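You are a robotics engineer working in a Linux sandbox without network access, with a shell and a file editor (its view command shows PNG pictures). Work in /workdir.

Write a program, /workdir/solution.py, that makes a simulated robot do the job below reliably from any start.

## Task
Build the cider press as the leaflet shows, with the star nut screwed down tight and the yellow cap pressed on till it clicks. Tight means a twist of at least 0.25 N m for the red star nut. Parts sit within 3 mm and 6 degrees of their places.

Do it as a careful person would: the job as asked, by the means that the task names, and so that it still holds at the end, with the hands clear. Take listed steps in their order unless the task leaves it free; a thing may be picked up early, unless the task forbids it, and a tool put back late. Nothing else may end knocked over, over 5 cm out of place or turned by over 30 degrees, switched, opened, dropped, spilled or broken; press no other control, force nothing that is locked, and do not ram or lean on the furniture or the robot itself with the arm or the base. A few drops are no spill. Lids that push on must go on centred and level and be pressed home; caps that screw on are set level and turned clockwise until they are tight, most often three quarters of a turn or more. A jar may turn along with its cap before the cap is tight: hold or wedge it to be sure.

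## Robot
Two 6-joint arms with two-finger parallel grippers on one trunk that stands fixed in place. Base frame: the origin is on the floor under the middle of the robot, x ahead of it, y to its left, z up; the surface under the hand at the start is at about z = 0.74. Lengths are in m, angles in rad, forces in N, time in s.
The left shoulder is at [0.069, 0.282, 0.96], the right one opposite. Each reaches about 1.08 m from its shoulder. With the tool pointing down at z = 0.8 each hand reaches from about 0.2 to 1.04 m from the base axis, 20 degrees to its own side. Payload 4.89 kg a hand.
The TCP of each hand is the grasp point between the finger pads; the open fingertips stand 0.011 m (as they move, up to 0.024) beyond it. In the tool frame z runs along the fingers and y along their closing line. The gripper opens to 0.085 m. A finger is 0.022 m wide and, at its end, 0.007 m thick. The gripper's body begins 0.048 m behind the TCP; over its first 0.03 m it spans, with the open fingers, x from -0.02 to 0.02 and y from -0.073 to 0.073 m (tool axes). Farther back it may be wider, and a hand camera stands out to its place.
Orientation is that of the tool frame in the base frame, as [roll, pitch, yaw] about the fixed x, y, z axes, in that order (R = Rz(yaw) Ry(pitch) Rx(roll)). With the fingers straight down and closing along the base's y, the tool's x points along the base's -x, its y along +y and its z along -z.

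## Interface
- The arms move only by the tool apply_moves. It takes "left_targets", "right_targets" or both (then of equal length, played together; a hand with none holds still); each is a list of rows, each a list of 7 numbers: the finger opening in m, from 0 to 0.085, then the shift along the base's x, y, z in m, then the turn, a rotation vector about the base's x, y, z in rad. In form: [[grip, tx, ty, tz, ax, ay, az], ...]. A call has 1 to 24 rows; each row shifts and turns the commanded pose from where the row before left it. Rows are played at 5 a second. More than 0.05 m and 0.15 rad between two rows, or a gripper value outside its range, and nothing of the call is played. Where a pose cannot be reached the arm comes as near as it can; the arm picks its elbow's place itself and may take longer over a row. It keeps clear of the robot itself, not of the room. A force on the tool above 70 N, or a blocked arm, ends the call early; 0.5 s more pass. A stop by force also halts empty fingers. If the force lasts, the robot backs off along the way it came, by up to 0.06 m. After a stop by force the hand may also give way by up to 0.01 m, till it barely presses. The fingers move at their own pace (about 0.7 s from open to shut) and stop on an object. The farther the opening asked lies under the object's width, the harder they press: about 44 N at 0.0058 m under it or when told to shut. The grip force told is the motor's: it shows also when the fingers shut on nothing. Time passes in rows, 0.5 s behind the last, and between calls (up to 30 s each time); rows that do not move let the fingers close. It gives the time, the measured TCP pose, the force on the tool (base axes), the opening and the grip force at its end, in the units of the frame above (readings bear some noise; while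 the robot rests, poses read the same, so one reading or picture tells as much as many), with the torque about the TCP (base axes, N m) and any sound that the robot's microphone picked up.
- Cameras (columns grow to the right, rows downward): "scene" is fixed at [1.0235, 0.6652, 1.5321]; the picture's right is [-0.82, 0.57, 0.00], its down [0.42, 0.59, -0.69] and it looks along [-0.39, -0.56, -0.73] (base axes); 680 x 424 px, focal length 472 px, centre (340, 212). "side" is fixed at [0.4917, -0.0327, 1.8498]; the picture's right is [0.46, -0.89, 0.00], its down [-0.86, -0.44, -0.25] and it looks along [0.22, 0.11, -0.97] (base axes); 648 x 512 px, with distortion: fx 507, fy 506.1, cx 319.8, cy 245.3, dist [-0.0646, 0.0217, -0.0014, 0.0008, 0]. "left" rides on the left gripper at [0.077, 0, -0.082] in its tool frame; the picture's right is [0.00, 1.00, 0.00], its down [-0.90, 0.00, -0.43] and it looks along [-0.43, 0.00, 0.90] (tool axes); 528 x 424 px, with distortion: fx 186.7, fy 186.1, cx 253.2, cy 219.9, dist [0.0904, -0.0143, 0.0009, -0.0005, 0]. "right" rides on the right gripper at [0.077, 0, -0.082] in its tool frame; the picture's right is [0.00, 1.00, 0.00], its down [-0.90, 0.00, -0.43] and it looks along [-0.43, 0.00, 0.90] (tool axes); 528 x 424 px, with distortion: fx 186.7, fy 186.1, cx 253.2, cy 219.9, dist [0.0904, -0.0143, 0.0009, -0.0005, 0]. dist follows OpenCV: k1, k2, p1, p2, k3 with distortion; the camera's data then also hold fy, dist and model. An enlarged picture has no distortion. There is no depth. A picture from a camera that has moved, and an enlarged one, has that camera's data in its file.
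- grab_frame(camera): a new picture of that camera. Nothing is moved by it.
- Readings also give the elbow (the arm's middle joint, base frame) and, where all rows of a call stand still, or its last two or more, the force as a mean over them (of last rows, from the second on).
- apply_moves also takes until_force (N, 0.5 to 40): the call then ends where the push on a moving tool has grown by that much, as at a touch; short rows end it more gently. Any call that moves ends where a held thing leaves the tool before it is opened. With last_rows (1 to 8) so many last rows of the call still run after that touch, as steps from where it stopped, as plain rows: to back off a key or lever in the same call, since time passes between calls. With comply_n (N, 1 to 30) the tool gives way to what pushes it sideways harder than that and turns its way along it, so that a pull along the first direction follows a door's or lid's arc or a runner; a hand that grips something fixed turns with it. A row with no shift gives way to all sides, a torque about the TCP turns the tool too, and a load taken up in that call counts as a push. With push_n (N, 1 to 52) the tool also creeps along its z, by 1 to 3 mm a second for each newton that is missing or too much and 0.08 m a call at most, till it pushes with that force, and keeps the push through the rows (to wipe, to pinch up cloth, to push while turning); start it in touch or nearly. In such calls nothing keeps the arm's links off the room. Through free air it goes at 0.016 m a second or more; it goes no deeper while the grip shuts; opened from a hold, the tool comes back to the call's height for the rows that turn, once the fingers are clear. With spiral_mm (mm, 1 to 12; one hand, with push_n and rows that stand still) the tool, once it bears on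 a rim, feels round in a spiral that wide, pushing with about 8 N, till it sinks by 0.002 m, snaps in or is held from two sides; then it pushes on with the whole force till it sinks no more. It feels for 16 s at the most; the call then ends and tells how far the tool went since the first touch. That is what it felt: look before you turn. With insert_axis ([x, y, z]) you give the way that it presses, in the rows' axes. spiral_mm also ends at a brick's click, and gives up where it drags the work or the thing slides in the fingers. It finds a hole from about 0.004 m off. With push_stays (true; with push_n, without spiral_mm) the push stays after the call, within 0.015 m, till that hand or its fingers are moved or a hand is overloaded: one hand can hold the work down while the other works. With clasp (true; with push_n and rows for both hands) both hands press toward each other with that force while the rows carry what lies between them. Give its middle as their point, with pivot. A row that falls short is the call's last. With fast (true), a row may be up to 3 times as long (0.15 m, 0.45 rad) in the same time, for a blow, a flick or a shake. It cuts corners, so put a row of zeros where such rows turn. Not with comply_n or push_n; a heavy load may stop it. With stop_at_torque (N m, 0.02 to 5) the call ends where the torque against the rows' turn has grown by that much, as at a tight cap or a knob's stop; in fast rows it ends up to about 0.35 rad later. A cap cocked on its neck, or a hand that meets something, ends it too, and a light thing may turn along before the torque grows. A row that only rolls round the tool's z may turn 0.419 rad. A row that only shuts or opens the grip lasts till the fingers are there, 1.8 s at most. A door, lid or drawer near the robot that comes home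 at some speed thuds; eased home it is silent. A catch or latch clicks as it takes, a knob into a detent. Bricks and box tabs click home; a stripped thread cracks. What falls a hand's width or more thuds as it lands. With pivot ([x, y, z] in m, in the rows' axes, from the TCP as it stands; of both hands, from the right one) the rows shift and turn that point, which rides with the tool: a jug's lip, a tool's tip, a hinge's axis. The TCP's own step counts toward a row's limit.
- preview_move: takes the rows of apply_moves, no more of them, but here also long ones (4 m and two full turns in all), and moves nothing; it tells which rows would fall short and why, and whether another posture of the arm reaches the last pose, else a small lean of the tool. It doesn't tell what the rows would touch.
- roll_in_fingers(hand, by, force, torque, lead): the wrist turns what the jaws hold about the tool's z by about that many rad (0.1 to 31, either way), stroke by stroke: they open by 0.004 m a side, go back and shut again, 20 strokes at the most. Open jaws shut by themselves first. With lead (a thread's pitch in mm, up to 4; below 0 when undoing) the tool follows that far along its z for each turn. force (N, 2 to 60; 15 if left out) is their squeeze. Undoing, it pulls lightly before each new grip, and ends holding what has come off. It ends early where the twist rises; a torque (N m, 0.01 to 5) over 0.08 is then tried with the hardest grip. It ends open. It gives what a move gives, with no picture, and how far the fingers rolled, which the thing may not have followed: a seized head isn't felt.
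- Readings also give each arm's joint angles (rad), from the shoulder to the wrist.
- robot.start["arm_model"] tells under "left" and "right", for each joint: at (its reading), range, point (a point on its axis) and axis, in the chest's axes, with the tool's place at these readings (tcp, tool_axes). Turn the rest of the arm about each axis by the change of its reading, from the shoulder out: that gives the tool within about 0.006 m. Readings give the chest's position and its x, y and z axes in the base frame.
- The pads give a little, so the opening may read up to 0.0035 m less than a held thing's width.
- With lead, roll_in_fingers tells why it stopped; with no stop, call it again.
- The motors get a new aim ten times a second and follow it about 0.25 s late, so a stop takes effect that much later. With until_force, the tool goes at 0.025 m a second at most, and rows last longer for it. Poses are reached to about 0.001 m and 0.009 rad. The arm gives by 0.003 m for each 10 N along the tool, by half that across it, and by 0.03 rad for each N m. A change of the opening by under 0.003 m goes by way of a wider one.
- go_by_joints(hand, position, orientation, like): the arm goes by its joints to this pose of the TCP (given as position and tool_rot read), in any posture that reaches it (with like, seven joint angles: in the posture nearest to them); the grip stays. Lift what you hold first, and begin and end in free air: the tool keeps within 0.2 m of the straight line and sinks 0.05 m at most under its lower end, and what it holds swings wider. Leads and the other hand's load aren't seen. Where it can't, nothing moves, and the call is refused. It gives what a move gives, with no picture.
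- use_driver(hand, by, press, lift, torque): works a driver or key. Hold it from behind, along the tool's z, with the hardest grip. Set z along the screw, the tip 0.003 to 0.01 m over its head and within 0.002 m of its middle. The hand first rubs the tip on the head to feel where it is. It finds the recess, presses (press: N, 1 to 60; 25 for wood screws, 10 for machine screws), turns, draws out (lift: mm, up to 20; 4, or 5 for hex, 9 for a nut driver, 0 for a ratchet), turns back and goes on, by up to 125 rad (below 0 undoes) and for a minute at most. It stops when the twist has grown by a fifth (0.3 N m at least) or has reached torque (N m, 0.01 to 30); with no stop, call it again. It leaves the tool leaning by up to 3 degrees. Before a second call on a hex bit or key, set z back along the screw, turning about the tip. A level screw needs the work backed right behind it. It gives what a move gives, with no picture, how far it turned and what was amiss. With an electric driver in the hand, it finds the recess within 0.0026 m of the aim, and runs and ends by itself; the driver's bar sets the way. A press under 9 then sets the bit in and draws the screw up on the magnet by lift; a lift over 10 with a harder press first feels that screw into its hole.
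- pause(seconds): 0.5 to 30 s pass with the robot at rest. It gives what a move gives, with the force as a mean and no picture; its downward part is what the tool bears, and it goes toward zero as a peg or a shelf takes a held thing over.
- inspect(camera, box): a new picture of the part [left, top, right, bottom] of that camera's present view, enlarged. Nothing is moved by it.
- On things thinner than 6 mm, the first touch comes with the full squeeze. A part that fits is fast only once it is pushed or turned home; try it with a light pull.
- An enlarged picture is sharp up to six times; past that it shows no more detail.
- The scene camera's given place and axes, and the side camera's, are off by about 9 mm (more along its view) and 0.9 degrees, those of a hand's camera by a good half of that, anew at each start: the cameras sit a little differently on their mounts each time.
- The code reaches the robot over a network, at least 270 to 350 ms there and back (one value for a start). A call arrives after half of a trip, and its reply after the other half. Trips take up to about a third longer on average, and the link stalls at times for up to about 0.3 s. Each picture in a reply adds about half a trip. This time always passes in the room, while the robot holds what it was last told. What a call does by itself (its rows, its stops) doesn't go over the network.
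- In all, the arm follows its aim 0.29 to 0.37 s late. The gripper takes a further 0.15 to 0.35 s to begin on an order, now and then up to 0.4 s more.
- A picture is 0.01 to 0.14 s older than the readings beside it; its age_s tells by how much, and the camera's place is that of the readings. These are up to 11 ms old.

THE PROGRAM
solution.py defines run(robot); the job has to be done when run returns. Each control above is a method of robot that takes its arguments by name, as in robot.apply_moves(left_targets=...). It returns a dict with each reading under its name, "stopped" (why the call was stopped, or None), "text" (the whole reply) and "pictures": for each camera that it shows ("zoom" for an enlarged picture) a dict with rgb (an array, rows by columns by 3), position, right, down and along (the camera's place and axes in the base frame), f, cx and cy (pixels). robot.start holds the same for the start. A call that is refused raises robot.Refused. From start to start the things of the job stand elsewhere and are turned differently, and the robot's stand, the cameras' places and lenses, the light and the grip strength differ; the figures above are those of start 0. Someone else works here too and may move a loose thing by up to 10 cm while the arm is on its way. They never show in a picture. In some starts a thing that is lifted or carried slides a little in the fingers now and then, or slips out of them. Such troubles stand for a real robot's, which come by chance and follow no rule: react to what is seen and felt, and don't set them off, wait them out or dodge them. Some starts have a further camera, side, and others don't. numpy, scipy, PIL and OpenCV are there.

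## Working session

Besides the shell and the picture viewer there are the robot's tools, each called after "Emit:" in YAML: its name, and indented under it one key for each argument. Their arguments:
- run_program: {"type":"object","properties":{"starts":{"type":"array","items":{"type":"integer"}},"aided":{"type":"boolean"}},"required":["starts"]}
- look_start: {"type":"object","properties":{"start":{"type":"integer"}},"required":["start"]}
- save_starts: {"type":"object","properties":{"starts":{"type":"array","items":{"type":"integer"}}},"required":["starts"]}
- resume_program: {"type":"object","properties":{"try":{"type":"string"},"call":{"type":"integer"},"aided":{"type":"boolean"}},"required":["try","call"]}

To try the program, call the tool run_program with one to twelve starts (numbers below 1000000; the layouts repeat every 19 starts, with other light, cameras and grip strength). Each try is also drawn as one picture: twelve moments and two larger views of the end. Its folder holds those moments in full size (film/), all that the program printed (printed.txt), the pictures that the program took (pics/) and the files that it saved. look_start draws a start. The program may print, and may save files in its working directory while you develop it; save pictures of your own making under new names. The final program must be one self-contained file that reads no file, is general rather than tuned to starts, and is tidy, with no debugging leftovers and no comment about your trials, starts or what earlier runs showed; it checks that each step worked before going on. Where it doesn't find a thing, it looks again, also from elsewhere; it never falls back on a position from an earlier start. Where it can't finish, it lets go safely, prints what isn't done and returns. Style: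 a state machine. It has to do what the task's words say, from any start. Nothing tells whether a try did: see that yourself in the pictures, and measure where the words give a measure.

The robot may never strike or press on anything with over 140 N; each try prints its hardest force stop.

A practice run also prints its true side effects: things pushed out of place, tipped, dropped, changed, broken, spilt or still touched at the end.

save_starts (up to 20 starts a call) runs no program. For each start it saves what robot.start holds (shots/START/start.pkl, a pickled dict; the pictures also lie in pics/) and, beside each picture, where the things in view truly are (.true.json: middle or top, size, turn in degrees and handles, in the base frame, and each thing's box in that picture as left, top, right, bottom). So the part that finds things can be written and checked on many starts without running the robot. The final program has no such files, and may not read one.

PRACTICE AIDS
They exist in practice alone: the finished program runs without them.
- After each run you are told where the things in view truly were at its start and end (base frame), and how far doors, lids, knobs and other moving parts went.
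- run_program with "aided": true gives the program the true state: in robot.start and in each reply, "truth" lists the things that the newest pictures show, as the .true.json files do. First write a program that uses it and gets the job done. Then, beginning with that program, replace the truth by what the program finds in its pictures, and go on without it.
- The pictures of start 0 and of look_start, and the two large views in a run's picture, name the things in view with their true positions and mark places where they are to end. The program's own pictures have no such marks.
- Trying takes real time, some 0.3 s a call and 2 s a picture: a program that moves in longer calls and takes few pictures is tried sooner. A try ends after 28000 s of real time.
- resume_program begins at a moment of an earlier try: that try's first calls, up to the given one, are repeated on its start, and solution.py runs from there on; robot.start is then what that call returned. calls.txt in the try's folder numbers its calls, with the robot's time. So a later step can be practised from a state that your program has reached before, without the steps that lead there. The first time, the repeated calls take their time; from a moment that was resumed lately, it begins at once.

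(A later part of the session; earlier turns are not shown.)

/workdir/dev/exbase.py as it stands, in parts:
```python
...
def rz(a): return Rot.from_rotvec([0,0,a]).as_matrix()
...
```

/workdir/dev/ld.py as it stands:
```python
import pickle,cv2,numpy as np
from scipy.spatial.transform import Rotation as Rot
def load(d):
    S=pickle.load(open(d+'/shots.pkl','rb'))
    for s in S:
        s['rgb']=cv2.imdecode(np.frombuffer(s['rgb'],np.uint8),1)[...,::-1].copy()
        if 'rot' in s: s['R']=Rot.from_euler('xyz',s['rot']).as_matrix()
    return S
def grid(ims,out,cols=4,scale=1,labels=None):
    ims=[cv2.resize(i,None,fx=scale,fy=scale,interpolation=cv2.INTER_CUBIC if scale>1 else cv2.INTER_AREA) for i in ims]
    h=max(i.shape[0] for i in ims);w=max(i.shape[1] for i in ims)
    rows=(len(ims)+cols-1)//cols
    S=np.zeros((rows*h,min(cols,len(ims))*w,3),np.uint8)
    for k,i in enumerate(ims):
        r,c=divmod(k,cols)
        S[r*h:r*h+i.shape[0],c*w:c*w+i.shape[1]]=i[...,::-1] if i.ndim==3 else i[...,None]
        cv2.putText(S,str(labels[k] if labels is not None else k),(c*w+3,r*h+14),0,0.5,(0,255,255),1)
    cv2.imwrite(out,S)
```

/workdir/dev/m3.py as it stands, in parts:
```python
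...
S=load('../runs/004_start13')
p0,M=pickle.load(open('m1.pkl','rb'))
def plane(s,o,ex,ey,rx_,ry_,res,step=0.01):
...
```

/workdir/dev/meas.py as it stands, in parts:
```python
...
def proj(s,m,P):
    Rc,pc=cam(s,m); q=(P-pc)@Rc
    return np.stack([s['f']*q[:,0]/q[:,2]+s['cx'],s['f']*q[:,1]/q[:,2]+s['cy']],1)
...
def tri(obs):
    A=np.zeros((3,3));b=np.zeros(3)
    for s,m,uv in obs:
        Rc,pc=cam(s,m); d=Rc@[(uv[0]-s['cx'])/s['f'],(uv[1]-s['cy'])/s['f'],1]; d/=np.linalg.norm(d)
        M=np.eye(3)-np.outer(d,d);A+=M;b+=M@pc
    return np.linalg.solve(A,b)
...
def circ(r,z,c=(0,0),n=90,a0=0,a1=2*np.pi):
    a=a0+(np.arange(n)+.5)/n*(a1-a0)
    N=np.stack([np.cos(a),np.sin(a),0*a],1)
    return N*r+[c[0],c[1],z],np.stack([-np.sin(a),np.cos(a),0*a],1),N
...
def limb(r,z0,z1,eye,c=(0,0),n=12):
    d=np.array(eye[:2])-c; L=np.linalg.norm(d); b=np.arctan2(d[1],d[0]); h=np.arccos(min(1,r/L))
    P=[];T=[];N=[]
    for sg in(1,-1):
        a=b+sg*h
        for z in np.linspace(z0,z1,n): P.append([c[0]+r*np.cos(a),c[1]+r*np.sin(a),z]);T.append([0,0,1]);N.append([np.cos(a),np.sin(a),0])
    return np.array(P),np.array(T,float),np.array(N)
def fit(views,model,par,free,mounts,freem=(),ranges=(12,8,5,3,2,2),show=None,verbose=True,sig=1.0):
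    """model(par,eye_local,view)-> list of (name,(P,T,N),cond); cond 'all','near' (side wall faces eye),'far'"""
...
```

Emit:
run_program:
  starts: [19,21,25,27,33,35]

```text
start 19: the program ran to its end; ended at 83 s after 46 calls; force stops 0; side effects: none; picture: runs/005_start19/film.png
truly, at the start (base frame, m): cider press pan middle [0.736, 0.096, 0.848], turned -86.0 degrees; slotted foot ring middle [0.518, 0.295, 0.748], turned 176.0 degrees; oak stave middle [0.671, 0.486, 0.796], turned -81.0 degrees; oak stave middle [0.678, 0.442, 0.796], turned -81.0 degrees; oak stave middle [0.684, 0.399, 0.796], turned -81.0 degrees; oak stave middle [0.691, 0.355, 0.796], turned -81.0 degrees; oak stave middle [0.698, 0.312, 0.796], turned -81.0 degrees; oak stave middle [0.724, 0.494, 0.796], turned -81.0 degrees; oak stave middle [0.731, 0.451, 0.796], turned -81.0 degrees; oak stave middle [0.738, 0.407, 0.796], turned -81.0 degrees; oak stave middle [0.745, 0.364, 0.796], turned -81.0 degrees; oak stave middle [0.751, 0.32, 0.796], turned -81.0 degrees; top hoop middle [0.776, -0.109, 0.748], turned -8.0 degrees; pressing plate middle [0.723, -0.366, 0.785], turned -106.0 degrees; pressure block middle [0.56, 0.042, 0.751], turned -119.0 degrees; thrust ring middle [0.562, -0.16, 0.745], turned 6.0 degrees
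truly, at the end (base frame, m): cider press pan middle [0.736, 0.096, 0.848], turned -86.0 degrees; slotted foot ring middle [0.518, 0.295, 0.748], turned 176.0 degrees; oak stave middle [0.671, 0.486, 0.796], turned -81.0 degrees; oak stave middle [0.678, 0.442, 0.796], turned -81.0 degrees; oak stave middle [0.684, 0.399, 0.796], turned -81.0 degrees; oak stave middle [0.691, 0.355, 0.796], turned -81.0 degrees; oak stave middle [0.698, 0.312, 0.796], turned -81.0 degrees; oak stave middle [0.724, 0.494, 0.796], turned -81.0 degrees; oak stave middle [0.731, 0.451, 0.796], turned -81.0 degrees; oak stave middle [0.738, 0.407, 0.796], turned -81.0 degrees; oak stave middle [0.745, 0.364, 0.796], turned -81.0 degrees; oak stave middle [0.751, 0.32, 0.796], turned -81.0 degrees; top hoop middle [0.776, -0.109, 0.748], turned -8.0 degrees; pressing plate middle [0.723, -0.366, 0.785], turned -106.0 degrees; pressure block middle [0.56, 0.042, 0.751], turned -119.0 degrees; thrust ring middle [0.562, -0.16, 0.745], turned 6.0 degrees
survey [-1.1 -0.3 -0.3] [ 0.09  0.1  -0.08]  2.3
survey [0.5 0.6 0.4] [ 0.09  0.1  -0.2 ]  6.7
arrive [-0.8  0.2  1.4] [-0.03  0.11 -0.03]  10.9
 wait [-0.9  0.2  1.4] [-0.03  0.11 -0.03]  12.5
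 corr [ 1.1 -0.3 -0.5] [-0.03  0.11 -0.03]  14.1
 corr [-0.2 -0.7 -0.4] [-0.03  0.11 -0.03]  15.7
 corr [0.3 0.3 0.8] [ 0.31 -0.16  0.03]  17.3
 down [ 0.2  0.2 -0. ] [ 0.31 -0.16  0.03]  18.9
 down [-0.5  0.9 -0. ] [ 0.31 -0.16  0.03]  20.5
 down [ 0.4  0.3 -0.1] [ 0.31 -0.16  0.03]  22.2
arrive [ 0.7 -0.5  0.4] [-0.   -0.11 -0.24]  24.8
 wait [ 0.7 -0.6  0.4] [-0.   -0.11 -0.24]  26.4
 corr [-0.6  0.4  0.4] [ 0.05 -0.14  0.28]  28.0
 corr [-0.7  0.1 -0.9] [ 0.05 -0.14  0.28]  29.6
 corr [ 0.3 -0.4  0.1] [-0.07  0.63 -0.24]  31.2
 down [0.9 0.5 0.3] [-0.07  0.63 -0.24]  32.9
 down [ 0.2 -0.3  0.3] [-0.07  0.63 -0.24]  34.5
 down [ 0.3 -0.4  0.2] [-0.07  0.63 -0.24]  36.1
survey [0.2 0.8 0.8] [ 0.03 -0.02  0.21]  44.7
survey [-1.  -0.5 -1. ] [ 0.03 -0.02  0.21]  49.1
arrive [ 0.9 -1.9  0.7] [ 0.34 -0.01  0.06]  52.5
 wait [ 0.8 -1.9  0.7] [ 0.34 -0.01  0.06]  54.1
 corr [-0.4  0.1 -0.3] [-0.36 -0.11  0.06]  55.7
 corr [0.3 1.  0.6] [-0.14  0.38  0.06]  57.3
 corr [-0.1  0.2 -0.2] [ 0.34 -0.01  0.06]  59.0
 down [-0.2  0.2 -0.3] [ 0.34 -0.01  0.06]  60.6
 down [ 0.2  0.6 -0.5] [ 0.34 -0.01  0.06]  62.2
 down [-0.5 -0.2 -0.5] [ 0.34 -0.01  0.06]  63.8
arrive [ 0.9 -0.5 -0.2] [-0.16  0.18  0.06]  66.8
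 wait [ 1.  -0.5 -0.1] [-0.16  0.17  0.18]  68.4
 corr [-0.6  0.2 -0.4] [ 0.3  -0.11 -0.4 ]  70.0
 corr [-0.3  0.5  0.8] [-0.16  0.17  0.18]  71.7
 corr [ 0.   0.1 -0.1] [ 0.3  -0.1   0.18]  73.3
 down [ 0.2 -0.  -0.3] [ 0.3  -0.1   0.18]  74.9
 down [ 0.  -0.  -0.3] [ 0.3  -0.1   0.18]  76.5
 down [ 0.9 -0.7 -0.4] [ 0.3  -0.1   0.18]  78.1

start 21: the program ran to its end; ended at 82 s after 46 calls; force stops 0; side effects: none; picture: runs/005_start21/film.png
truly, at the start (base frame, m): cider press pan middle [0.498, 0.015, 0.848], turned -90.0 degrees; slotted foot ring middle [0.392, 0.216, 0.748], turned -92.0 degrees; oak stave middle [0.562, 0.373, 0.796], turned -102.0 degrees; oak stave middle [0.553, 0.33, 0.796], turned -102.0 degrees; oak stave middle [0.544, 0.287, 0.796], turned -102.0 degrees; oak stave middle [0.534, 0.244, 0.796], turned -102.0 degrees; oak stave middle [0.525, 0.201, 0.796], turned -102.0 degrees; oak stave middle [0.615, 0.361, 0.796], turned -102.0 degrees; oak stave middle [0.606, 0.318, 0.796], turned -102.0 degrees; oak stave middle [0.596, 0.275, 0.796], turned -102.0 degrees; oak stave middle [0.587, 0.232, 0.796], turned -102.0 degrees; oak stave middle [0.578, 0.189, 0.796], turned -102.0 degrees; top hoop middle [0.475, -0.187, 0.748], turned 8.0 degrees; pressing plate middle [0.581, -0.364, 0.785], turned -99.0 degrees; pressure block middle [0.32, -0.124, 0.751], turned 75.0 degrees; thrust ring middle [0.301, -0.232, 0.745], turned -5.0 degrees
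truly, at the end (base frame, m): cider press pan middle [0.498, 0.015, 0.848], turned -90.0 degrees; slotted foot ring middle [0.392, 0.216, 0.748], turned -92.0 degrees; oak stave middle [0.562, 0.373, 0.796], turned -102.0 degrees; oak stave middle [0.553, 0.33, 0.796], turned -102.0 degrees; oak stave middle [0.544, 0.287, 0.796], turned -102.0 degrees; oak stave middle [0.534, 0.244, 0.796], turned -102.0 degrees; oak stave middle [0.525, 0.201, 0.796], turned -102.0 degrees; oak stave middle [0.615, 0.361, 0.796], turned -102.0 degrees; oak stave middle [0.606, 0.318, 0.796], turned -102.0 degrees; oak stave middle [0.596, 0.275, 0.796], turned -102.0 degrees; oak stave middle [0.587, 0.232, 0.796], turned -102.0 degrees; oak stave middle [0.578, 0.189, 0.796], turned -102.0 degrees; top hoop middle [0.475, -0.187, 0.748], turned 8.0 degrees; pressing plate middle [0.581, -0.364, 0.785], turned -99.0 degrees; pressure block middle [0.32, -0.124, 0.751], turned 75.0 degrees; thrust ring middle [0.301, -0.232, 0.745], turned -5.0 degrees
survey [ 0.7 -1.5  1.5] [ 0.02 -0.02 -0.09]  2.3
survey [-0.1 -0.5 -0.2] [ 0.02 -0.02 -0.09]  6.7
arrive [-0.5  0.3 -0. ] [-0.2  -0.04 -0.08]  10.0
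 wait [-0.6  0.3 -0. ] [-0.2  -0.04 -0.08]  11.7
 corr [ 0.4 -0.5 -0.5] [ 0.3   0.17 -0.08]  13.3
 corr [ 0.6 -0.2  0.5] [-0.2  -0.04 -0.08]  15.0
 corr [ 0.2  0.5 -0.4] [0.07 0.13 0.21]  16.6
 down [-0.5 -0.7 -0.4] [0.07 0.13 0.21]  18.2
 down [-0.6 -0.2 -0.1] [0.07 0.13 0.21]  19.8
 down [-0.9 -0.1 -0.1] [0.07 0.13 0.21]  21.4
arrive [ 0.1 -0.  -0.2] [-0.24 -0.01 -0.26]  23.9
 wait [ 0.1  0.1 -0.2] [-0.24 -0.01 -0.26]  25.6
 corr [ 0.3 -0.   0.1] [0.22 0.14 0.26]  27.4
 corr [-0.3 -0.2  0. ] [0.22 0.14 0.26]  29.1
 corr [-0.3 -0.1  0. ] [-0.24 -0.01 -0.32]  30.7
 down [ 0.6  0.1 -0.1] [-0.24 -0.01 -0.32]  32.3
 down [0.7 0.3 0. ] [-0.24 -0.01 -0.32]  34.0
 down [0.9 0.2 0. ] [-0.24 -0.01 -0.32]  35.6
survey [-0.8 -0.1 -0.5] [ 0.09 -0.02  0.22]  42.8
survey [ 0.9  0.1 -0.9] [ 0.09 -0.02  0.22]  47.2
arrive [0.4 0.5 1. ] [ 0.21 -0.1  -0.27]  51.0
 wait [0.3 0.5 1. ] [ 0.21  0.02 -0.27]  52.6
 corr [-0.5 -0.7  0. ] [ 0.21 -0.1   0.31]  54.3
 corr [-0.9  0.3  0. ] [-0.3  -0.26  0.31]  55.9
 corr [0.2 0.5 0.1] [-0.06  0.51 -0.32]  57.5
 down [ 0.6  0.4 -0.5] [-0.06  0.51 -0.32]  59.1
 down [ 0.3  0.4 -0.3] [-0.06  0.51 -0.32]  60.7
 down [ 0.2  0.7 -1.3] [-0.06  0.51 -0.32]  62.3
arrive [-1.8  1.7  0.5] [ 0.03  0.01 -0.11]  64.5
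 wait [-1.8  1.5  0.5] [ 0.03  0.01 -0.11]  66.1
 corr [ 1.3 -0.3 -0.6] [ 0.03  0.01 -0.11]  67.7
 corr [-0.3  0.1  0.7] [-0.03 -0.01  0.35]  69.4
 corr [-0.  -0.8 -0.7] [-0.03 -0.01 -0.17]  71.1
 down [ 0.3 -0.8 -0.5] [-0.03 -0.01 -0.17]  72.8
 down [ 0.5 -1.7 -0.5] [-0.03 -0.01 -0.17]  74.4
 down [ 0.5 -1.6 -0.7] [-0.03 -0.01 -0.17]  76.1

start 25: the program ran to its end; ended at 83 s after 46 calls; force stops 0; side effects: none; picture: runs/005_start25/film.png
truly, at the start (base frame, m): cider press pan middle [0.362, 0.202, 0.848], turned -160.0 degrees; slotted foot ring middle [0.429, 0.529, 0.748], turned 104.0 degrees; oak stave middle [0.541, 0.374, 0.796], turned -90.0 degrees; oak stave middle [0.541, 0.33, 0.796], turned -90.0 degrees; oak stave middle [0.541, 0.286, 0.796], turned -90.0 degrees; oak stave middle [0.541, 0.242, 0.796], turned -90.0 degrees; oak stave middle [0.541, 0.198, 0.796], turned -90.0 degrees; oak stave middle [0.595, 0.374, 0.796], turned -90.0 degrees; oak stave middle [0.595, 0.33, 0.796], turned -90.0 degrees; oak stave middle [0.595, 0.286, 0.796], turned -90.0 degrees; oak stave middle [0.595, 0.242, 0.796], turned -90.0 degrees; oak stave middle [0.595, 0.198, 0.796], turned -90.0 degrees; top hoop middle [0.543, -0.084, 0.748], turned -176.0 degrees; pressing plate middle [0.573, -0.287, 0.785], turned -160.0 degrees; pressure block middle [0.342, -0.132, 0.751], turned 46.0 degrees; thrust ring middle [0.319, -0.014, 0.745], turned 159.0 degrees
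truly, at the end (base frame, m): cider press pan middle [0.362, 0.202, 0.848], turned -160.0 degrees; slotted foot ring middle [0.429, 0.529, 0.748], turned 104.0 degrees; oak stave middle [0.541, 0.374, 0.796], turned -90.0 degrees; oak stave middle [0.541, 0.33, 0.796], turned -90.0 degrees; oak stave middle [0.541, 0.286, 0.796], turned -90.0 degrees; oak stave middle [0.541, 0.242, 0.796], turned -90.0 degrees; oak stave middle [0.541, 0.198, 0.796], turned -90.0 degrees; oak stave middle [0.595, 0.374, 0.796], turned -90.0 degrees; oak stave middle [0.595, 0.33, 0.796], turned -90.0 degrees; oak stave middle [0.595, 0.286, 0.796], turned -90.0 degrees; oak stave middle [0.595, 0.242, 0.796], turned -90.0 degrees; oak stave middle [0.595, 0.198, 0.796], turned -90.0 degrees; top hoop middle [0.543, -0.084, 0.748], turned -176.0 degrees; pressing plate middle [0.573, -0.287, 0.785], turned -160.0 degrees; pressure block middle [0.342, -0.132, 0.751], turned 46.0 degrees; thrust ring middle [0.319, -0.014, 0.745], turned 159.0 degrees
survey [-1.2  1.   0.5] [-0.03  0.1  -0.04]  1.9
survey [0.5 0.6 0. ] [0.03 0.21 0.04]  6.3
arrive [-0.1 -0.3  0.9] [-0.19  0.13 -0.05]  10.6
 wait [-0.1 -0.3  0.9] [-0.19  0.13 -0.05]  12.2
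 corr [-0.2 -0.2 -0.2] [ 0.28 -0.11  0.  ]  13.8
 corr [ 1.3  0.2 -0.1] [-0.15  0.08 -0.05]  15.4
 corr [-1.2  0.5 -0.2] [-0.15  0.08 -0.05]  17.0
 down [-1.5 -0.5  0.1] [-0.15  0.08 -0.05]  18.6
 down [-2.4  0.2  0. ] [-0.15  0.08 -0.05]  20.1
 down [-2.   0.8 -0.7] [-0.15  0.08 -0.05]  21.7
arrive [0.3 0.7 0.5] [-0.06 -0.14 -0.  ]  24.5
 wait [0.3 0.7 0.4] [-0.09 -0.03  0.11]  26.1
 corr [-0.3  0.2 -0.5] [-0.09 -0.03  0.11]  27.6
 corr [-0.3  0.2 -0.5] [-0.09 -0.03  0.11]  29.2
 corr [ 0.2 -0.8  0.9] [ 0.13  0.28 -0.29]  30.8
 down [-0.6 -0.3  0.6] [ 0.13  0.28 -0.29]  32.3
 down [ 0.4 -0.9  0.6] [ 0.13  0.28 -0.29]  33.9
 down [ 0.3 -1.1  0.8] [ 0.13  0.28 -0.29]  35.5
survey [ 0.7 -1.   1.1] [ 0.09 -0.02 -0.02]  44.5
survey [-0.9  2.4  0.9] [ 0.09 -0.02 -0.02]  48.8
arrive [1.1 1.9 0.5] [-0.18 -0.04 -0.06]  53.4
 wait [1.1 1.9 0.5] [-0.18 -0.04 -0.06]  54.9
 corr [-0.   0.  -0.7] [-0.18 -0.04 -0.06]  56.5
 corr [-0.5 -1.3 -0.7] [ 0.46  0.12 -0.06]  58.1
 corr [ 0.1  0.3 -0. ] [-0.22 -0.09  0.45]  59.6
 down [ 0.4  0.4 -0. ] [-0.22 -0.09  0.45]  61.2
 down [-0.1 -0.2  0.1] [-0.22 -0.09  0.45]  62.7
 down [-0.6  0.7 -0.7] [-0.22 -0.09  0.45]  64.3
arrive [-0.1  1.  -0.7] [-0.21  0.1   0.01]  67.7
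 wait [-0.1  1.  -0.7] [-0.21  0.1   0.01]  69.3
 corr [-0.2  1.  -0.6] [ 0.22 -0.16  0.01]  70.8
 corr [ 0.6 -1.2  0.4] [ 0.22 -0.16  0.01]  72.4
 corr [-1.   0.1  0.5] [-0.21  0.1   0.01]  74.0
 down [0.3 0.4 0.6] [-0.21  0.1   0.01]  75.6
 down [ 0.1 -0.   0.1] [-0.21  0.1   0.01]  77.1
 down [-0.  -0.2 -0. ] [-0.21  0.1   0.01]  78.7

start 27: the program ran to its end; ended at 84 s after 46 calls; force stops 0; side effects: none; picture: runs/005_start27/film.png
truly, at the start (base frame, m): cider press pan middle [0.746, 0.086, 0.848], turned 80.0 degrees; slotted foot ring middle [0.629, 0.365, 0.748], turned -128.0 degrees; oak stave middle [0.802, 0.429, 0.796], turned -97.0 degrees; oak stave middle [0.797, 0.386, 0.796], turned -97.0 degrees; oak stave middle [0.791, 0.342, 0.796], turned -97.0 degrees; oak stave middle [0.785, 0.298, 0.796], turned -97.0 degrees; oak stave middle [0.78, 0.255, 0.796], turned -97.0 degrees; oak stave middle [0.856, 0.422, 0.796], turned -97.0 degrees; oak stave middle [0.85, 0.379, 0.796], turned -97.0 degrees; oak stave middle [0.844, 0.335, 0.796], turned -97.0 degrees; oak stave middle [0.839, 0.291, 0.796], turned -97.0 degrees; oak stave middle [0.833, 0.248, 0.796], turned -97.0 degrees; top hoop middle [0.78, -0.145, 0.748], turned -20.0 degrees; pressing plate middle [0.74, -0.341, 0.785], turned 178.0 degrees; pressure block middle [0.594, -0.094, 0.751], turned -56.0 degrees; thrust ring middle [0.587, -0.231, 0.745], turned -161.0 degrees
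truly, at the end (base frame, m): cider press pan middle [0.746, 0.086, 0.848], turned 80.0 degrees; slotted foot ring middle [0.629, 0.365, 0.748], turned -128.0 degrees; oak stave middle [0.802, 0.429, 0.796], turned -97.0 degrees; oak stave middle [0.797, 0.386, 0.796], turned -97.0 degrees; oak stave middle [0.791, 0.342, 0.796], turned -97.0 degrees; oak stave middle [0.785, 0.298, 0.796], turned -97.0 degrees; oak stave middle [0.78, 0.255, 0.796], turned -97.0 degrees; oak stave middle [0.856, 0.422, 0.796], turned -97.0 degrees; oak stave middle [0.85, 0.379, 0.796], turned -97.0 degrees; oak stave middle [0.844, 0.335, 0.796], turned -97.0 degrees; oak stave middle [0.839, 0.291, 0.796], turned -97.0 degrees; oak stave middle [0.833, 0.248, 0.796], turned -97.0 degrees; top hoop middle [0.78, -0.145, 0.748], turned -20.0 degrees; pressing plate middle [0.74, -0.341, 0.785], turned 178.0 degrees; pressure block middle [0.594, -0.094, 0.751], turned -56.0 degrees; thrust ring middle [0.587, -0.231, 0.745], turned -161.0 degrees
survey [ 0.5 -1.1  0.1] [ 0.09 -0.02 -0.08]  2.1
survey [ 0.   0.7 -0.2] [ 0.09 -0.02 -0.08]  6.6
arrive [-0.1 -1.5  0.7] [0.18 0.04 0.02]  10.5
 wait [-0.1 -1.4  0.7] [0.18 0.04 0.02]  12.1
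 corr [-0.5  0.5  0.6] [0.18 0.04 0.02]  13.8
 corr [ 0.4 -0.1 -0.8] [-0.52 -0.19  0.02]  15.4
 corr [-0.6  0.3  0.2] [0.13 0.06 0.02]  17.1
 down [-0.4  0.3  0.4] [0.13 0.06 0.02]  18.7
 down [-0.6  0.4 -0.5] [0.13 0.06 0.02]  20.3
 down [ 0.4 -0.2 -0.3] [0.13 0.06 0.02]  22.0
arrive [-0.1 -0.4 -1.1] [ 0.13  0.06 -0.02]  24.5
 wait [-0.1 -0.5 -1.2] [ 0.13  0.06 -0.02]  26.2
 corr [-0.2 -0.5  1. ] [ 0.13  0.06 -0.02]  27.8
 corr [ 0.3  0.4 -0.1] [-0.09 -0.4  -0.02]  29.5
 corr [0.3 0.4 0.8] [-0.34  0.29 -0.02]  31.2
 down [-0.1 -0.7  0.2] [-0.34  0.29 -0.02]  32.9
 down [-0.3 -0.6  0.6] [-0.34  0.29 -0.02]  34.5
 down [-0.  -0.7  0.7] [-0.34  0.29 -0.02]  36.1
survey [ 0.4 -0.8 -0.3] [ 0.03 -0.02  0.27]  44.2
survey [-0.4  1.6 -0.6] [ 0.03 -0.02  0.27]  48.6
arrive [-1.1 -0.7  0.1] [ 0.15  0.11 -0.15]  52.8
 wait [-1.2 -0.7  0.1] [ 0.15 -0.   -0.15]  54.4
 corr [0.5 0.7 0. ] [ 0.15 -0.   -0.15]  56.0
 corr [ 0.3 -0.2 -0.1] [-0.31  0.24  0.37]  57.6
 corr [ 0.2 -0.2 -0.1] [-0.1  -0.4  -0.15]  59.3
 down [ 0.1 -0.4 -0.1] [-0.1  -0.4  -0.15]  60.9
 down [ 0.2 -0.4  1. ] [-0.1  -0.4  -0.15]  62.5
 down [0.4 0.5 0.9] [-0.1  -0.4  -0.15]  64.2
arrive [-0.2 -0.1 -0.5] [-0.21  0.11  0.12]  67.9
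 wait [-0.1  0.  -0.5] [-0.21  0.11  0.12]  69.5
 corr [ 0.  -0.1  0.8] [ 0.28 -0.2   0.12]  71.2
 corr [-0.2 -0.1 -0.1] [-0.21  0.11 -0.4 ]  72.8
 corr [ 1.   0.4 -0.2] [ 0.28 -0.2   0.12]  74.4
 down [ 0.9  0.2 -0.3] [ 0.21 -0.11  0.12]  76.1
 down [ 0.1  0.7 -0.4] [ 0.21 -0.11  0.12]  77.8
 down [-0.4  0.  -0.2] [ 0.28 -0.2   0.12]  79.4

start 33: the program ran to its end; ended at 86 s after 46 calls; force stops 0; side effects: none; picture: runs/005_start33/film.png
truly, at the start (base frame, m): cider press pan middle [0.698, 0.015, 0.848], turned -90.0 degrees; slotted foot ring middle [0.627, 0.251, 0.748], turned 102.0 degrees; oak stave middle [0.806, 0.328, 0.796], turned -87.0 degrees; oak stave middle [0.809, 0.284, 0.796], turned -87.0 degrees; oak stave middle [0.811, 0.24, 0.796], turned -87.0 degrees; oak stave middle [0.813, 0.196, 0.796], turned -87.0 degrees; oak stave middle [0.815, 0.152, 0.796], turned -87.0 degrees; oak stave middle [0.86, 0.331, 0.796], turned -87.0 degrees; oak stave middle [0.863, 0.287, 0.796], turned -87.0 degrees; oak stave middle [0.865, 0.243, 0.796], turned -87.0 degrees; oak stave middle [0.867, 0.199, 0.796], turned -87.0 degrees; oak stave middle [0.869, 0.155, 0.796], turned -87.0 degrees; top hoop middle [0.714, -0.204, 0.748], turned 97.0 degrees; pressing plate middle [0.755, -0.443, 0.785], turned 92.0 degrees; pressure block middle [0.536, -0.051, 0.751], turned -87.0 degrees; thrust ring middle [0.853, -0.293, 0.745], turned 14.0 degrees
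truly, at the end (base frame, m): cider press pan middle [0.698, 0.015, 0.848], turned -90.0 degrees; slotted foot ring middle [0.627, 0.251, 0.748], turned 102.0 degrees; oak stave middle [0.806, 0.328, 0.796], turned -87.0 degrees; oak stave middle [0.809, 0.284, 0.796], turned -87.0 degrees; oak stave middle [0.811, 0.24, 0.796], turned -87.0 degrees; oak stave middle [0.813, 0.196, 0.796], turned -87.0 degrees; oak stave middle [0.815, 0.152, 0.796], turned -87.0 degrees; oak stave middle [0.86, 0.331, 0.796], turned -87.0 degrees; oak stave middle [0.863, 0.287, 0.796], turned -87.0 degrees; oak stave middle [0.865, 0.243, 0.796], turned -87.0 degrees; oak stave middle [0.867, 0.199, 0.796], turned -87.0 degrees; oak stave middle [0.869, 0.155, 0.796], turned -87.0 degrees; top hoop middle [0.714, -0.204, 0.748], turned 97.0 degrees; pressing plate middle [0.755, -0.443, 0.785], turned 92.0 degrees; pressure block middle [0.536, -0.051, 0.751], turned -87.0 degrees; thrust ring middle [0.853, -0.293, 0.745], turned 14.0 degrees
survey [-1.1  0.3 -0.1] [-0.21 -0.19 -0.23]  2.9
survey [-0.8  0.  -0.8] [-0.2  -0.02 -0.11]  7.4
arrive [-0.1 -0.6 -0.7] [ 0.22 -0.07  0.08]  11.4
 wait [-0.1 -0.5 -0.7] [ 0.22 -0.07  0.08]  13.0
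 corr [-0.1  0.3  0.3] [-0.31  0.01  0.14]  14.6
 corr [-0.2  0.1  0.2] [ 0.17 -0.1  -0.38]  16.2
 corr [ 0.8 -0.3  0.4] [ 0.2  -0.15  0.08]  17.8
 down [ 0.8 -0.1  0.4] [ 0.2  -0.15  0.08]  19.5
 down [ 0.8 -0.3  0.1] [ 0.2  -0.15  0.08]  21.3
 down [ 0.9 -0.3 -0.1] [ 0.2  -0.15  0.08]  22.9
arrive [-0.1 -0.2  0.2] [-0.02  0.02  0.09]  27.1
 wait [-0.1 -0.2  0.2] [-0.03  0.02  0.26]  28.6
 corr [-0.1 -0.2  0.1] [-0.02  0.02 -0.25]  30.3
 corr [-0.1 -0.3 -1. ] [ 0.02 -0.02  0.26]  31.9
 corr [0.  0.4 1.3] [-0.02  0.02 -0.25]  33.5
 down [-0.1  0.6  0.8] [-0.02  0.02 -0.25]  35.2
 down [0.4 0.6 0.7] [-0.02  0.02 -0.25]  36.8
 down [0.  0.5 0.6] [-0.02  0.02 -0.25]  38.4
survey [ 0.1 -0.1 -0.2] [-0.02 -0.19  0.2 ]  45.6
survey [0.  0.2 0.2] [-0.02 -0.19  0.2 ]  50.2
arrive [-1.1 -0.1 -0.7] [ 0.06 -0.07  0.03]  54.8
 wait [-1.  -0.1 -0.6] [ 0.14 -0.15  0.03]  56.4
 corr [0.4 0.1 0. ] [ 0.14 -0.15  0.03]  58.0
 corr [-0.2  0.6  0.4] [-0.12  0.48  0.04]  59.6
 corr [ 0.4 -0.5  0.3] [-0.27 -0.12  0.09]  61.2
 down [ 0.4 -0.3  0.2] [-0.27 -0.12  0.09]  62.8
 down [ 0.4 -0.5  0.2] [-0.27 -0.12  0.09]  64.4
 down [ 0.4 -0.5  0.1] [-0.27 -0.12  0.09]  66.0
arrive [-0.3  0.3  0.1] [ 0.09 -0.05 -0.21]  69.5
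 wait [-0.3  0.4  0.1] [ 0.15 -0.11 -0.32]  71.1
 corr [-0.3  0.5  0. ] [-0.27  0.1   0.42]  72.7
 corr [ 0.6 -1.2  0.3] [ 0.09 -0.05 -0.15]  74.3
 corr [-0.1  0.2  0.1] [ 0.09 -0.05 -0.15]  75.9
 down [-0.4  0.3  0.2] [ 0.09 -0.05 -0.15]  77.6
 down [-0.4  0.1  0.1] [ 0.09 -0.05 -0.15]  79.2
 down [-0.2  0.4  0.1] [ 0.09 -0.05 -0.15]  80.8

start 35: the program ran to its end; ended at 77 s after 46 calls; force stops 0; side effects: none; picture: runs/005_start35/film.png
truly, at the start (base frame, m): cider press pan middle [0.76, -0.037, 0.848], turned -92.0 degrees; slotted foot ring middle [0.614, 0.328, 0.748], turned -80.0 degrees; oak stave middle [0.917, 0.289, 0.796], turned -127.0 degrees; oak stave middle [0.891, 0.254, 0.796], turned -127.0 degrees; oak stave middle [0.864, 0.219, 0.796], turned -127.0 degrees; oak stave middle [0.838, 0.183, 0.796], turned -127.0 degrees; oak stave middle [0.811, 0.148, 0.796], turned -127.0 degrees; oak stave middle [0.96, 0.256, 0.796], turned -127.0 degrees; oak stave middle [0.934, 0.221, 0.796], turned -127.0 degrees; oak stave middle [0.907, 0.186, 0.796], turned -127.0 degrees; oak stave middle [0.881, 0.151, 0.796], turned -127.0 degrees; oak stave middle [0.855, 0.116, 0.796], turned -127.0 degrees; top hoop middle [0.742, -0.265, 0.748], turned -69.0 degrees; pressing plate middle [0.756, -0.492, 0.785], turned -7.0 degrees; pressure block middle [0.551, -0.264, 0.751], turned 120.0 degrees; thrust ring middle [0.545, 0.015, 0.745], turned 99.0 degrees
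truly, at the end (base frame, m): cider press pan middle [0.76, -0.037, 0.848], turned -92.0 degrees; slotted foot ring middle [0.614, 0.328, 0.748], turned -80.0 degrees; oak stave middle [0.917, 0.289, 0.796], turned -127.0 degrees; oak stave middle [0.891, 0.254, 0.796], turned -127.0 degrees; oak stave middle [0.864, 0.219, 0.796], turned -127.0 degrees; oak stave middle [0.838, 0.183, 0.796], turned -127.0 degrees; oak stave middle [0.811, 0.148, 0.796], turned -127.0 degrees; oak stave middle [0.96, 0.256, 0.796], turned -127.0 degrees; oak stave middle [0.934, 0.221, 0.796], turned -127.0 degrees; oak stave middle [0.907, 0.186, 0.796], turned -127.0 degrees; oak stave middle [0.881, 0.151, 0.796], turned -127.0 degrees; oak stave middle [0.855, 0.116, 0.796], turned -127.0 degrees; top hoop middle [0.742, -0.265, 0.748], turned -69.0 degrees; pressing plate middle [0.756, -0.492, 0.785], turned -7.0 degrees; pressure block middle [0.551, -0.264, 0.751], turned 120.0 degrees; thrust ring middle [0.545, 0.015, 0.745], turned 99.0 degrees
survey [ 0.1 -0.5  0.8] [-0.2  -0.13 -0.11]  2.5
survey [-0.1  0.1  0.3] [-0.03 -0.13 -0.09]  6.6
arrive [-0.6 -0.8 -1.2] [-0.11 -0.1  -0.11]  9.8
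 wait [-0.6 -0.8 -1.2] [-0.11 -0.1  -0.11]  11.3
 corr [-0.2 -0.   0.6] [-0.11 -0.1  -0.11]  12.8
 corr [ 0.8 -0.4  0.8] [0.09 0.39 0.41]  14.2
 corr [-0.2 -0.  -0.2] [-0.11 -0.1  -0.11]  15.7
 down [-0.3  0.2  0.1] [-0.09  0.01 -0.11]  17.2
 down [-0.3  0.1 -0.3] [-0.11 -0.1  -0.11]  18.7
 down [-0.1  0.1 -0.6] [-0.09  0.01 -0.11]  20.2
arrive [ 0.5 -0.2  0.7] [ 0.02 -0.31  0.05]  23.6
 wait [ 0.5 -0.2  0.6] [ 0.02 -0.31  0.05]  25.1
 corr [ 0.2  0.1 -0.4] [0.23 0.23 0.05]  26.6
 corr [-0.9 -0.8  0.1] [-0.3   0.27  0.05]  28.1
 corr [ 0.1 -0.1 -0.1] [ 0.02 -0.31  0.05]  29.5
 down [ 0.1 -0.1 -0.3] [ 0.02 -0.31  0.05]  31.0
 down [ 0.4  0.8 -0.2] [ 0.02 -0.31  0.05]  32.5
 down [0.4 0.9 0.5] [ 0.02 -0.31  0.05]  34.0
survey [-1.2 -0.4 -0.1] [ 0.03 -0.02 -0.2 ]  41.5
survey [ 0.7  1.2 -0.3] [ 0.03 -0.02 -0.2 ]  45.8
arrive [ 0.   0.1 -0.8] [ 0.2   0.14 -0.05]  49.3
 wait [ 0.   0.  -0.8] [ 0.2   0.14 -0.05]  50.8
 corr [ 0.2 -0.3  0.1] [-0.39 -0.22 -0.05]  52.3
 corr [ 0.3 -0.5 -0. ] [ 0.2   0.14 -0.05]  53.8
 corr [-0.8 -0.1  0.1] [ 0.2   0.14 -0.05]  55.3
 down [-0.5  1.1 -0. ] [ 0.2   0.14 -0.05]  56.8
 down [-0.4  1.   0.3] [ 0.2   0.14 -0.05]  58.3
 down [0.5 0.6 0.3] [ 0.2   0.14 -0.05]  59.7
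arrive [ 0.5 -0.8 -1. ] [ 0.16  0.19 -0.06]  61.6
 wait [ 0.4 -0.7 -1. ] [ 0.16  0.19 -0.06]  63.1
 corr [ 0.8  0.2 -0.1] [-0.01 -0.3  -0.12]  64.6
 corr [-1.4  0.7  0.8] [-0.3   0.29  0.34]  66.1
 corr [ 0.7 -0.2 -0.1] [ 0.01 -0.25 -0.18]  67.5
 down [-0.4 -0.2 -0.3] [ 0.01 -0.25 -0.18]  69.0
 down [ 0.7 -0.2 -0.4] [ 0.01 -0.25 -0.18]  70.5
 down [-0.2  0.1 -0.2] [ 0.01 -0.25 -0.18]  72.0
```

```bash
cd /workdir; ls -l --time-style=full-iso runs | tail -6; cat runs/*_start19/printed.txt runs/*_start21/printed.txt
```

```text
drwxr-xr-x 4 agent agent 4096 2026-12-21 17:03:17.496202648 +0000 005_start19
drwxr-xr-x 4 agent agent 4096 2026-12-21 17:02:47.492201391 +0000 005_start21
drwxr-xr-x 4 agent agent 4096 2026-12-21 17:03:18.832202704 +0000 005_start25
drwxr-xr-x 4 agent agent 4096 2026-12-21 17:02:49.324201467 +0000 005_start27
drwxr-xr-x 4 agent agent 4096 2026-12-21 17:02:49.712201484 +0000 005_start33
drwxr-xr-x 4 agent agent 4096 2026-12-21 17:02:40.920201115 +0000 005_start35
survey [-1.1 -0.3 -0.3] [ 0.09  0.1  -0.08]  2.3
survey [0.5 0.6 0.4] [ 0.09  0.1  -0.2 ]  6.7
arrive [-0.8  0.2  1.4] [-0.03  0.11 -0.03]  10.9
 wait [-0.9  0.2  1.4] [-0.03  0.11 -0.03]  12.5
 corr [ 1.1 -0.3 -0.5] [-0.03  0.11 -0.03]  14.1
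 corr [-0.2 -0.7 -0.4] [-0.03  0.11 -0.03]  15.7
 corr [0.3 0.3 0.8] [ 0.31 -0.16  0.03]  17.3
 down [ 0.2  0.2 -0. ] [ 0.31 -0.16  0.03]  18.9
 down [-0.5  0.9 -0. ] [ 0.31 -0.16  0.03]  20.5
 down [ 0.4  0.3 -0.1] [ 0.31 -0.16  0.03]  22.2
arrive [ 0.7 -0.5  0.4] [-0.   -0.11 -0.24]  24.8
 wait [ 0.7 -0.6  0.4] [-0.   -0.11 -0.24]  26.4
 corr [-0.6  0.4  0.4] [ 0.05 -0.14  0.28]  28.0
 corr [-0.7  0.1 -0.9] [ 0.05 -0.14  0.28]  29.6
 corr [ 0.3 -0.4  0.1] [-0.07  0.63 -0.24]  31.2
 down [0.9 0.5 0.3] [-0.07  0.63 -0.24]  32.9
 down [ 0.2 -0.3  0.3] [-0.07  0.63 -0.24]  34.5
 down [ 0.3 -0.4  0.2] [-0.07  0.63 -0.24]  36.1
survey [0.2 0.8 0.8] [ 0.03 -0.02  0.21]  44.7
survey [-1.  -0.5 -1. ] [ 0.03 -0.02  0.21]  49.1
arrive [ 0.9 -1.9  0.7] [ 0.34 -0.01  0.06]  52.5
 wait [ 0.8 -1.9  0.7] [ 0.34 -0.01  0.06]  54.1
 corr [-0.4  0.1 -0.3] [-0.36 -0.11  0.06]  55.7
 corr [0.3 1.  0.6] [-0.14  0.38  0.06]  57.3
 corr [-0.1  0.2 -0.2] [ 0.34 -0.01  0.06]  59.0
 down [-0.2  0.2 -0.3] [ 0.34 -0.01  0.06]  60.6
 down [ 0.2  0.6 -0.5] [ 0.34 -0.01  0.06]  62.2
 down [-0.5 -0.2 -0.5] [ 0.34 -0.01  0.06]  63.8
arrive [ 0.9 -0.5 -0.2] [-0.16  0.18  0.06]  66.8
 wait [ 1.  -0.5 -0.1] [-0.16  0.17  0.18]  68.4
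 corr [-0.6  0.2 -0.4] [ 0.3  -0.11 -0.4 ]  70.0
 corr [-0.3  0.5  0.8] [-0.16  0.17  0.18]  71.7
 corr [ 0.   0.1 -0.1] [ 0.3  -0.1   0.18]  73.3
 down [ 0.2 -0.  -0.3] [ 0.3  -0.1   0.18]  74.9
 down [ 0.  -0.  -0.3] [ 0.3  -0.1   0.18]  76.5
 down [ 0.9 -0.7 -0.4] [ 0.3  -0.1   0.18]  78.1
survey [ 0.7 -1.5  1.5] [ 0.02 -0.02 -0.09]  2.3
survey [-0.1 -0.5 -0.2] [ 0.02 -0.02 -0.09]  6.7
arrive [-0.5  0.3 -0. ] [-0.2  -0.04 -0.08]  10.0
 wait [-0.6  0.3 -0. ] [-0.2  -0.04 -0.08]  11.7
 corr [ 0.4 -0.5 -0.5] [ 0.3   0.17 -0.08]  13.3
 corr [ 0.6 -0.2  0.5] [-0.2  -0.04 -0.08]  15.0
 corr [ 0.2  0.5 -0.4] [0.07 0.13 0.21]  16.6
 down [-0.5 -0.7 -0.4] [0.07 0.13 0.21]  18.2
 down [-0.6 -0.2 -0.1] [0.07 0.13 0.21]  19.8
 down [-0.9 -0.1 -0.1] [0.07 0.13 0.21]  21.4
arrive [ 0.1 -0.  -0.2] [-0.24 -0.01 -0.26]  23.9
 wait [ 0.1  0.1 -0.2] [-0.24 -0.01 -0.26]  25.6
 corr [ 0.3 -0.   0.1] [0.22 0.14 0.26]  27.4
 corr [-0.3 -0.2  0. ] [0.22 0.14 0.26]  29.1
 corr [-0.3 -0.1  0. ] [-0.24 -0.01 -0.32]  30.7
 down [ 0.6  0.1 -0.1] [-0.24 -0.01 -0.32]  32.3
 down [0.7 0.3 0. ] [-0.24 -0.01 -0.32]  34.0
 down [0.9 0.2 0. ] [-0.24 -0.01 -0.32]  35.6
survey [-0.8 -0.1 -0.5] [ 0.09 -0.02  0.22]  42.8
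survey [ 0.9  0.1 -0.9] [ 0.09 -0.02  0.22]  47.2
arrive [0.4 0.5 1. ] [ 0.21 -0.1  -0.27]  51.0
 wait [0.3 0.5 1. ] [ 0.21  0.02 -0.27]  52.6
 corr [-0.5 -0.7  0. ] [ 0.21 -0.1   0.31]  54.3
 corr [-0.9  0.3  0. ] [-0.3  -0.26  0.31]  55.9
 corr [0.2 0.5 0.1] [-0.06  0.51 -0.32]  57.5
 down [ 0.6  0.4 -0.5] [-0.06  0.51 -0.32]  59.1
 down [ 0.3  0.4 -0.3] [-0.06  0.51 -0.32]  60.7
 down [ 0.2  0.7 -1.3] [-0.06  0.51 -0.32]  62.3
arrive [-1.8  1.7  0.5] [ 0.03  0.01 -0.11]  64.5
 wait [-1.8  1.5  0.5] [ 0.03  0.01 -0.11]  66.1
 corr [ 1.3 -0.3 -0.6] [ 0.03  0.01 -0.11]  67.7
 corr [-0.3  0.1  0.7] [-0.03 -0.01  0.35]  69.4
 corr [-0.  -0.8 -0.7] [-0.03 -0.01 -0.17]  71.1
 down [ 0.3 -0.8 -0.5] [-0.03 -0.01 -0.17]  72.8
 down [ 0.5 -1.7 -0.5] [-0.03 -0.01 -0.17]  74.4
 down [ 0.5 -1.6 -0.7] [-0.03 -0.01 -0.17]  76.1
```

```bash
cd /workdir/dev; cat > m4.py <<'E'
from m3 import *
import warnings; warnings.simplefilter('ignore')
S3=load('../runs/003_start13')
def rect(cx,cy,a,b): return [(cx-a,cy-b),(cx+a,cy-b),(cx+a,cy+b),(cx-a,cy+b)]
def st(p,eye,s): return [('d',circ(p['rd'],p['hd']),'all'),('t',circ(p['rt'],p['ht']),'all')]+([('l',limb(p['rp'],.018,.028,eye),'all')] if s is S[13] else [])
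p,_=fit(S[11:14],st,dict(x=.695,y=-.4192,z=.74,yaw=0,rd=.0135,hd=.0114,rt=.0045,ht=.033,rp=.006),['x','y','rd','hd','rt','ht','rp'],M,ranges=(8,5,3,2))
ps=p
def nut(p,eye,s): return [('o',circ(p['ro'],p['h']),'far','-red'),('i',circ(p['ri'],p['h']),'all','+lum')]
pn,_=fit(S[14:17],nut,dict(x=.5866,y=-.2775,z=.74,yaw=0,ro=.015,h=.022,ri=.007),['x','y','ro','h','ri'],M,ranges=(8,5,3,2))
def sp(p,eye,s): return [('o',circ(p['so'],p['zs'],(0,0),60,2.3,2*np.pi+.84),'far' ),('h',circ(p['rh'],p['zh']),'all')]
pp,_=fit([S[10],S3[10],S3[11]],sp,dict(x=.672,y=-.0021,z=.74,yaw=-87.5*D,so=.02,zs=.055,rh=.0105,zh=.044),['x','y','rh','zh'],M,ranges=(8,5,3,2))
ex,ey,ez=np.eye(3)
ims=[]
ims.append(plane(S[13],np.array([ps['x'],ps['y'],.74]),rz(-40*D)[:,1],ez,(-.025,.025),(-.015,.045),.00013,.005))
a=24.5*D
ims.append(plane(S[14],np.array([pn['x'],pn['y'],.74+.019]),rz(a)[:,0],rz(a)[:,1],(-.045,.045),(-.045,.045),.0002,.005))
ims.append(plane(S[16],np.array([pn['x'],pn['y'],.74])-rz(a)[:,0]*0.0045,rz(a)[:,1],ez,(-.045,.045),(-.02,.04),.0002,.005))
ims.append(plane(S3[10],np.array([pp['x'],pp['y'],.74+.045]),ex,ey,(-.025,.025),(-.025,.025),.00012,.005))
ims.append(plane(S3[13],np.array([.795,-.2262,.756]),rz(-22*D)[:,0],rz(-22*D)[:,1],(-.105,-.045),(-.03,.03),.00015,.005))
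ims.append(plane(S[29],np.array([.7232,.1857,.846]),rz(-6*D)[:,0],rz(-6*D)[:,1],(-.025,.025),(-.025,.025),.00012,.005))
c=tri([(S3[44],M['left'],((1800-1636)/.62,(902-792)/.62))]+[(S3[1],M['right'],((869-475)/.9,281/.9)),(S3[3],M['right'],((1440-1425)/.9,191/.9))]); print('cap top',c)
ims.append(plane(S3[44],c,ex,ey,(-.025,.025),(-.025,.025),.00012,.005))
L=cv2.imread('../runs/002_start13/pics/007_zoom.png')[...,::-1]
q=np.float32([[1424-952,1364-1188],[1720-952,1512-1188],[1592-952,1757-1188],[1305-952,1603-1188]])/1.4
ims.append(cv2.warpPerspective(L,cv2.getPerspectiveTransform(q,np.float32([[0,0],[450,0],[450,450],[0,450]])),(450,450)))
grid(ims,'../s1.png',4)
E
python3 m4.py
```

```text
x=695.22(0.02) y=-419.37(0.02) rd=14.02(0.02) hd=12.28(0.08) rt=4.52(0.02) ht=34.26(0.05) rp=5.74(0.07)
per view [0.15, 1.2, 0.76]
{'d': (199, 0.28), 'l': (19, 0.59), 't': (215, 0.38)}
x=586.72(0.03) y=-277.01(0.03) ro=15.79(0.05) h=22.32(0.08) ri=7.33(0.02)
per view [0.12, 0.96, 1.04]
{'i': (219, 0.35), 'o': (91, 0.42)}
x=672.63(0.02) y=-2.13(0.02) rh=10.44(0.02) zh=44.31(0.08)
per view [0.21, 0.19, 0.78]
{'h': (226, 0.25), 'o': (93, 0.24)}
cap top [0.89385855 0.13627059 0.74534275]
```

View /workdir/s1.png

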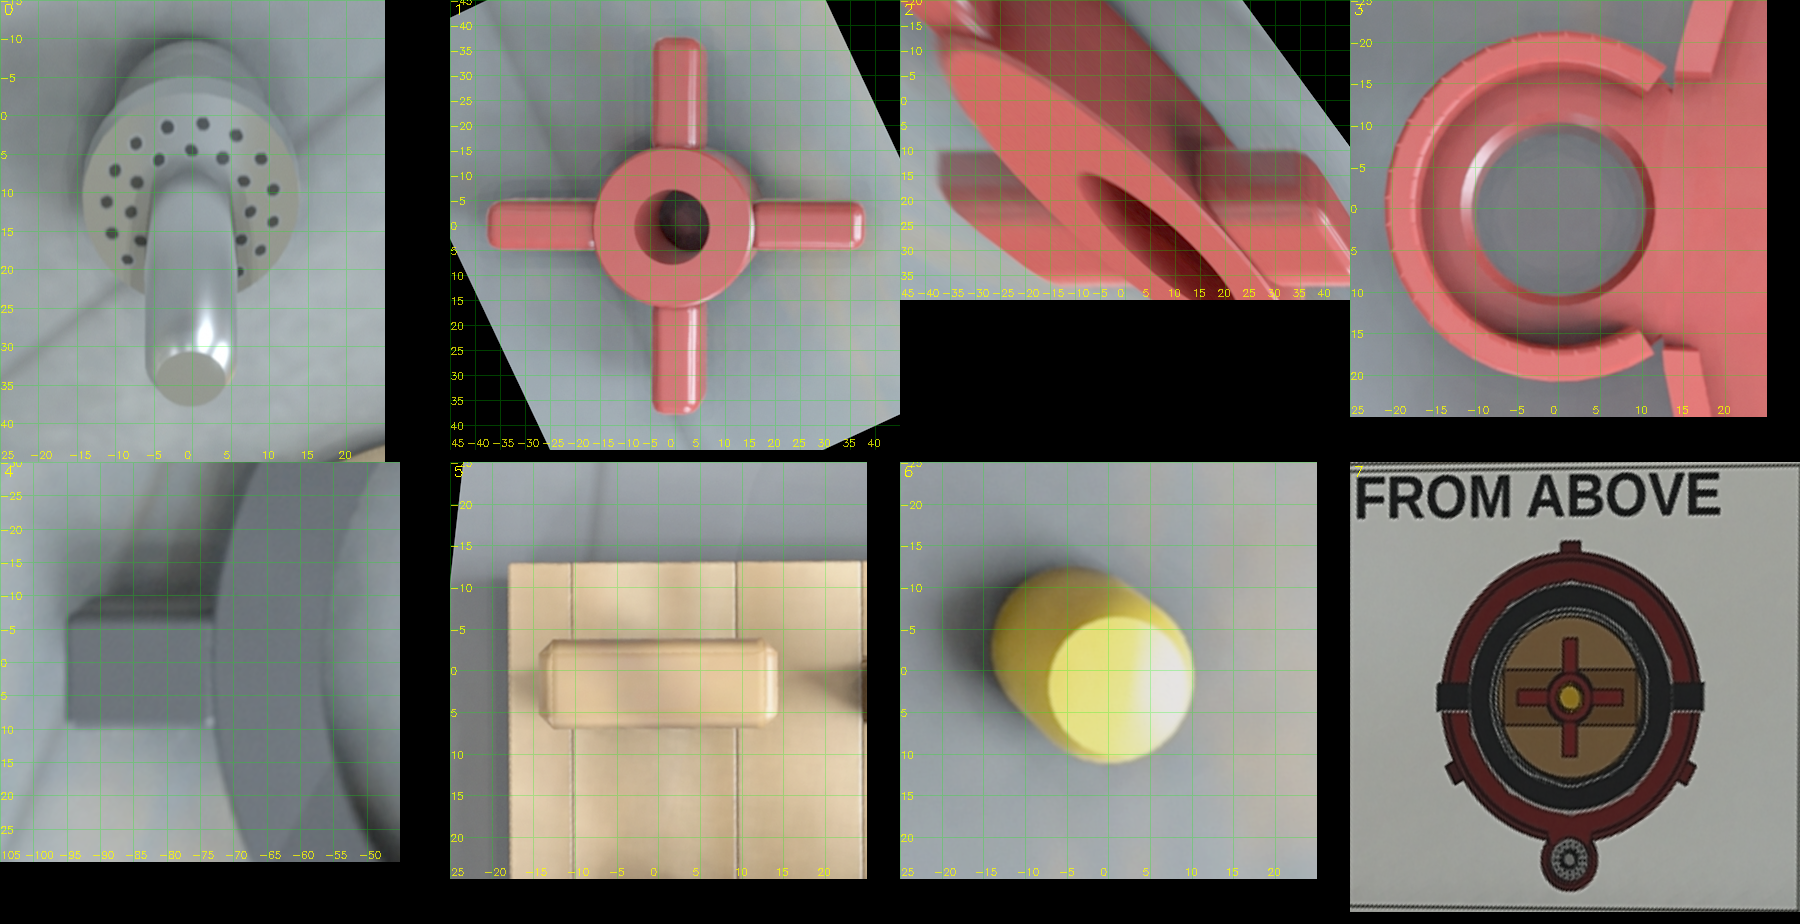

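```bash
cd /workdir/dev; python3 - <<'E'
from meas import *
ims=[]
for n in(19,21,25,27,33,35):
    S=load(f'../runs/005_start{n}')
    res=.002
    X,Y=np.meshgrid(np.arange(1.15,.2,-res),np.arange(.8,-.8,-res),indexing='ij')
    P=np.stack([X.ravel(),Y.ravel(),0*X.ravel()+.745],1); out=np.zeros(X.shape+(3,),np.uint8); best=np.full(X.shape,9.)
    for s in S:
        uv=proj(s,np.zeros(6),P).reshape(*X.shape,2).astype(np.float32)
        d=np.hypot(uv[...,0]-264,uv[...,1]-212)/300; ok=(uv[...,0]>0)&(uv[...,0]<527)&(uv[...,1]>0)&(uv[...,1]<423)&(d<best)
        out[ok]=cv2.remap(cv2.GaussianBlur(s['rgb'],(0,0),.7),uv[...,0],uv[...,1],cv2.INTER_LINEAR)[ok]; best[ok]=d[ok]
    ims.append(out)
print([(s['f'],s['cx'],s['cy']) for s in S[:2]])
grid(ims,'../s1.png',3,.8)
E
```

```text
[(493.8, 265.4, 504.6), (573.8, 265.8, 286.5)]
```

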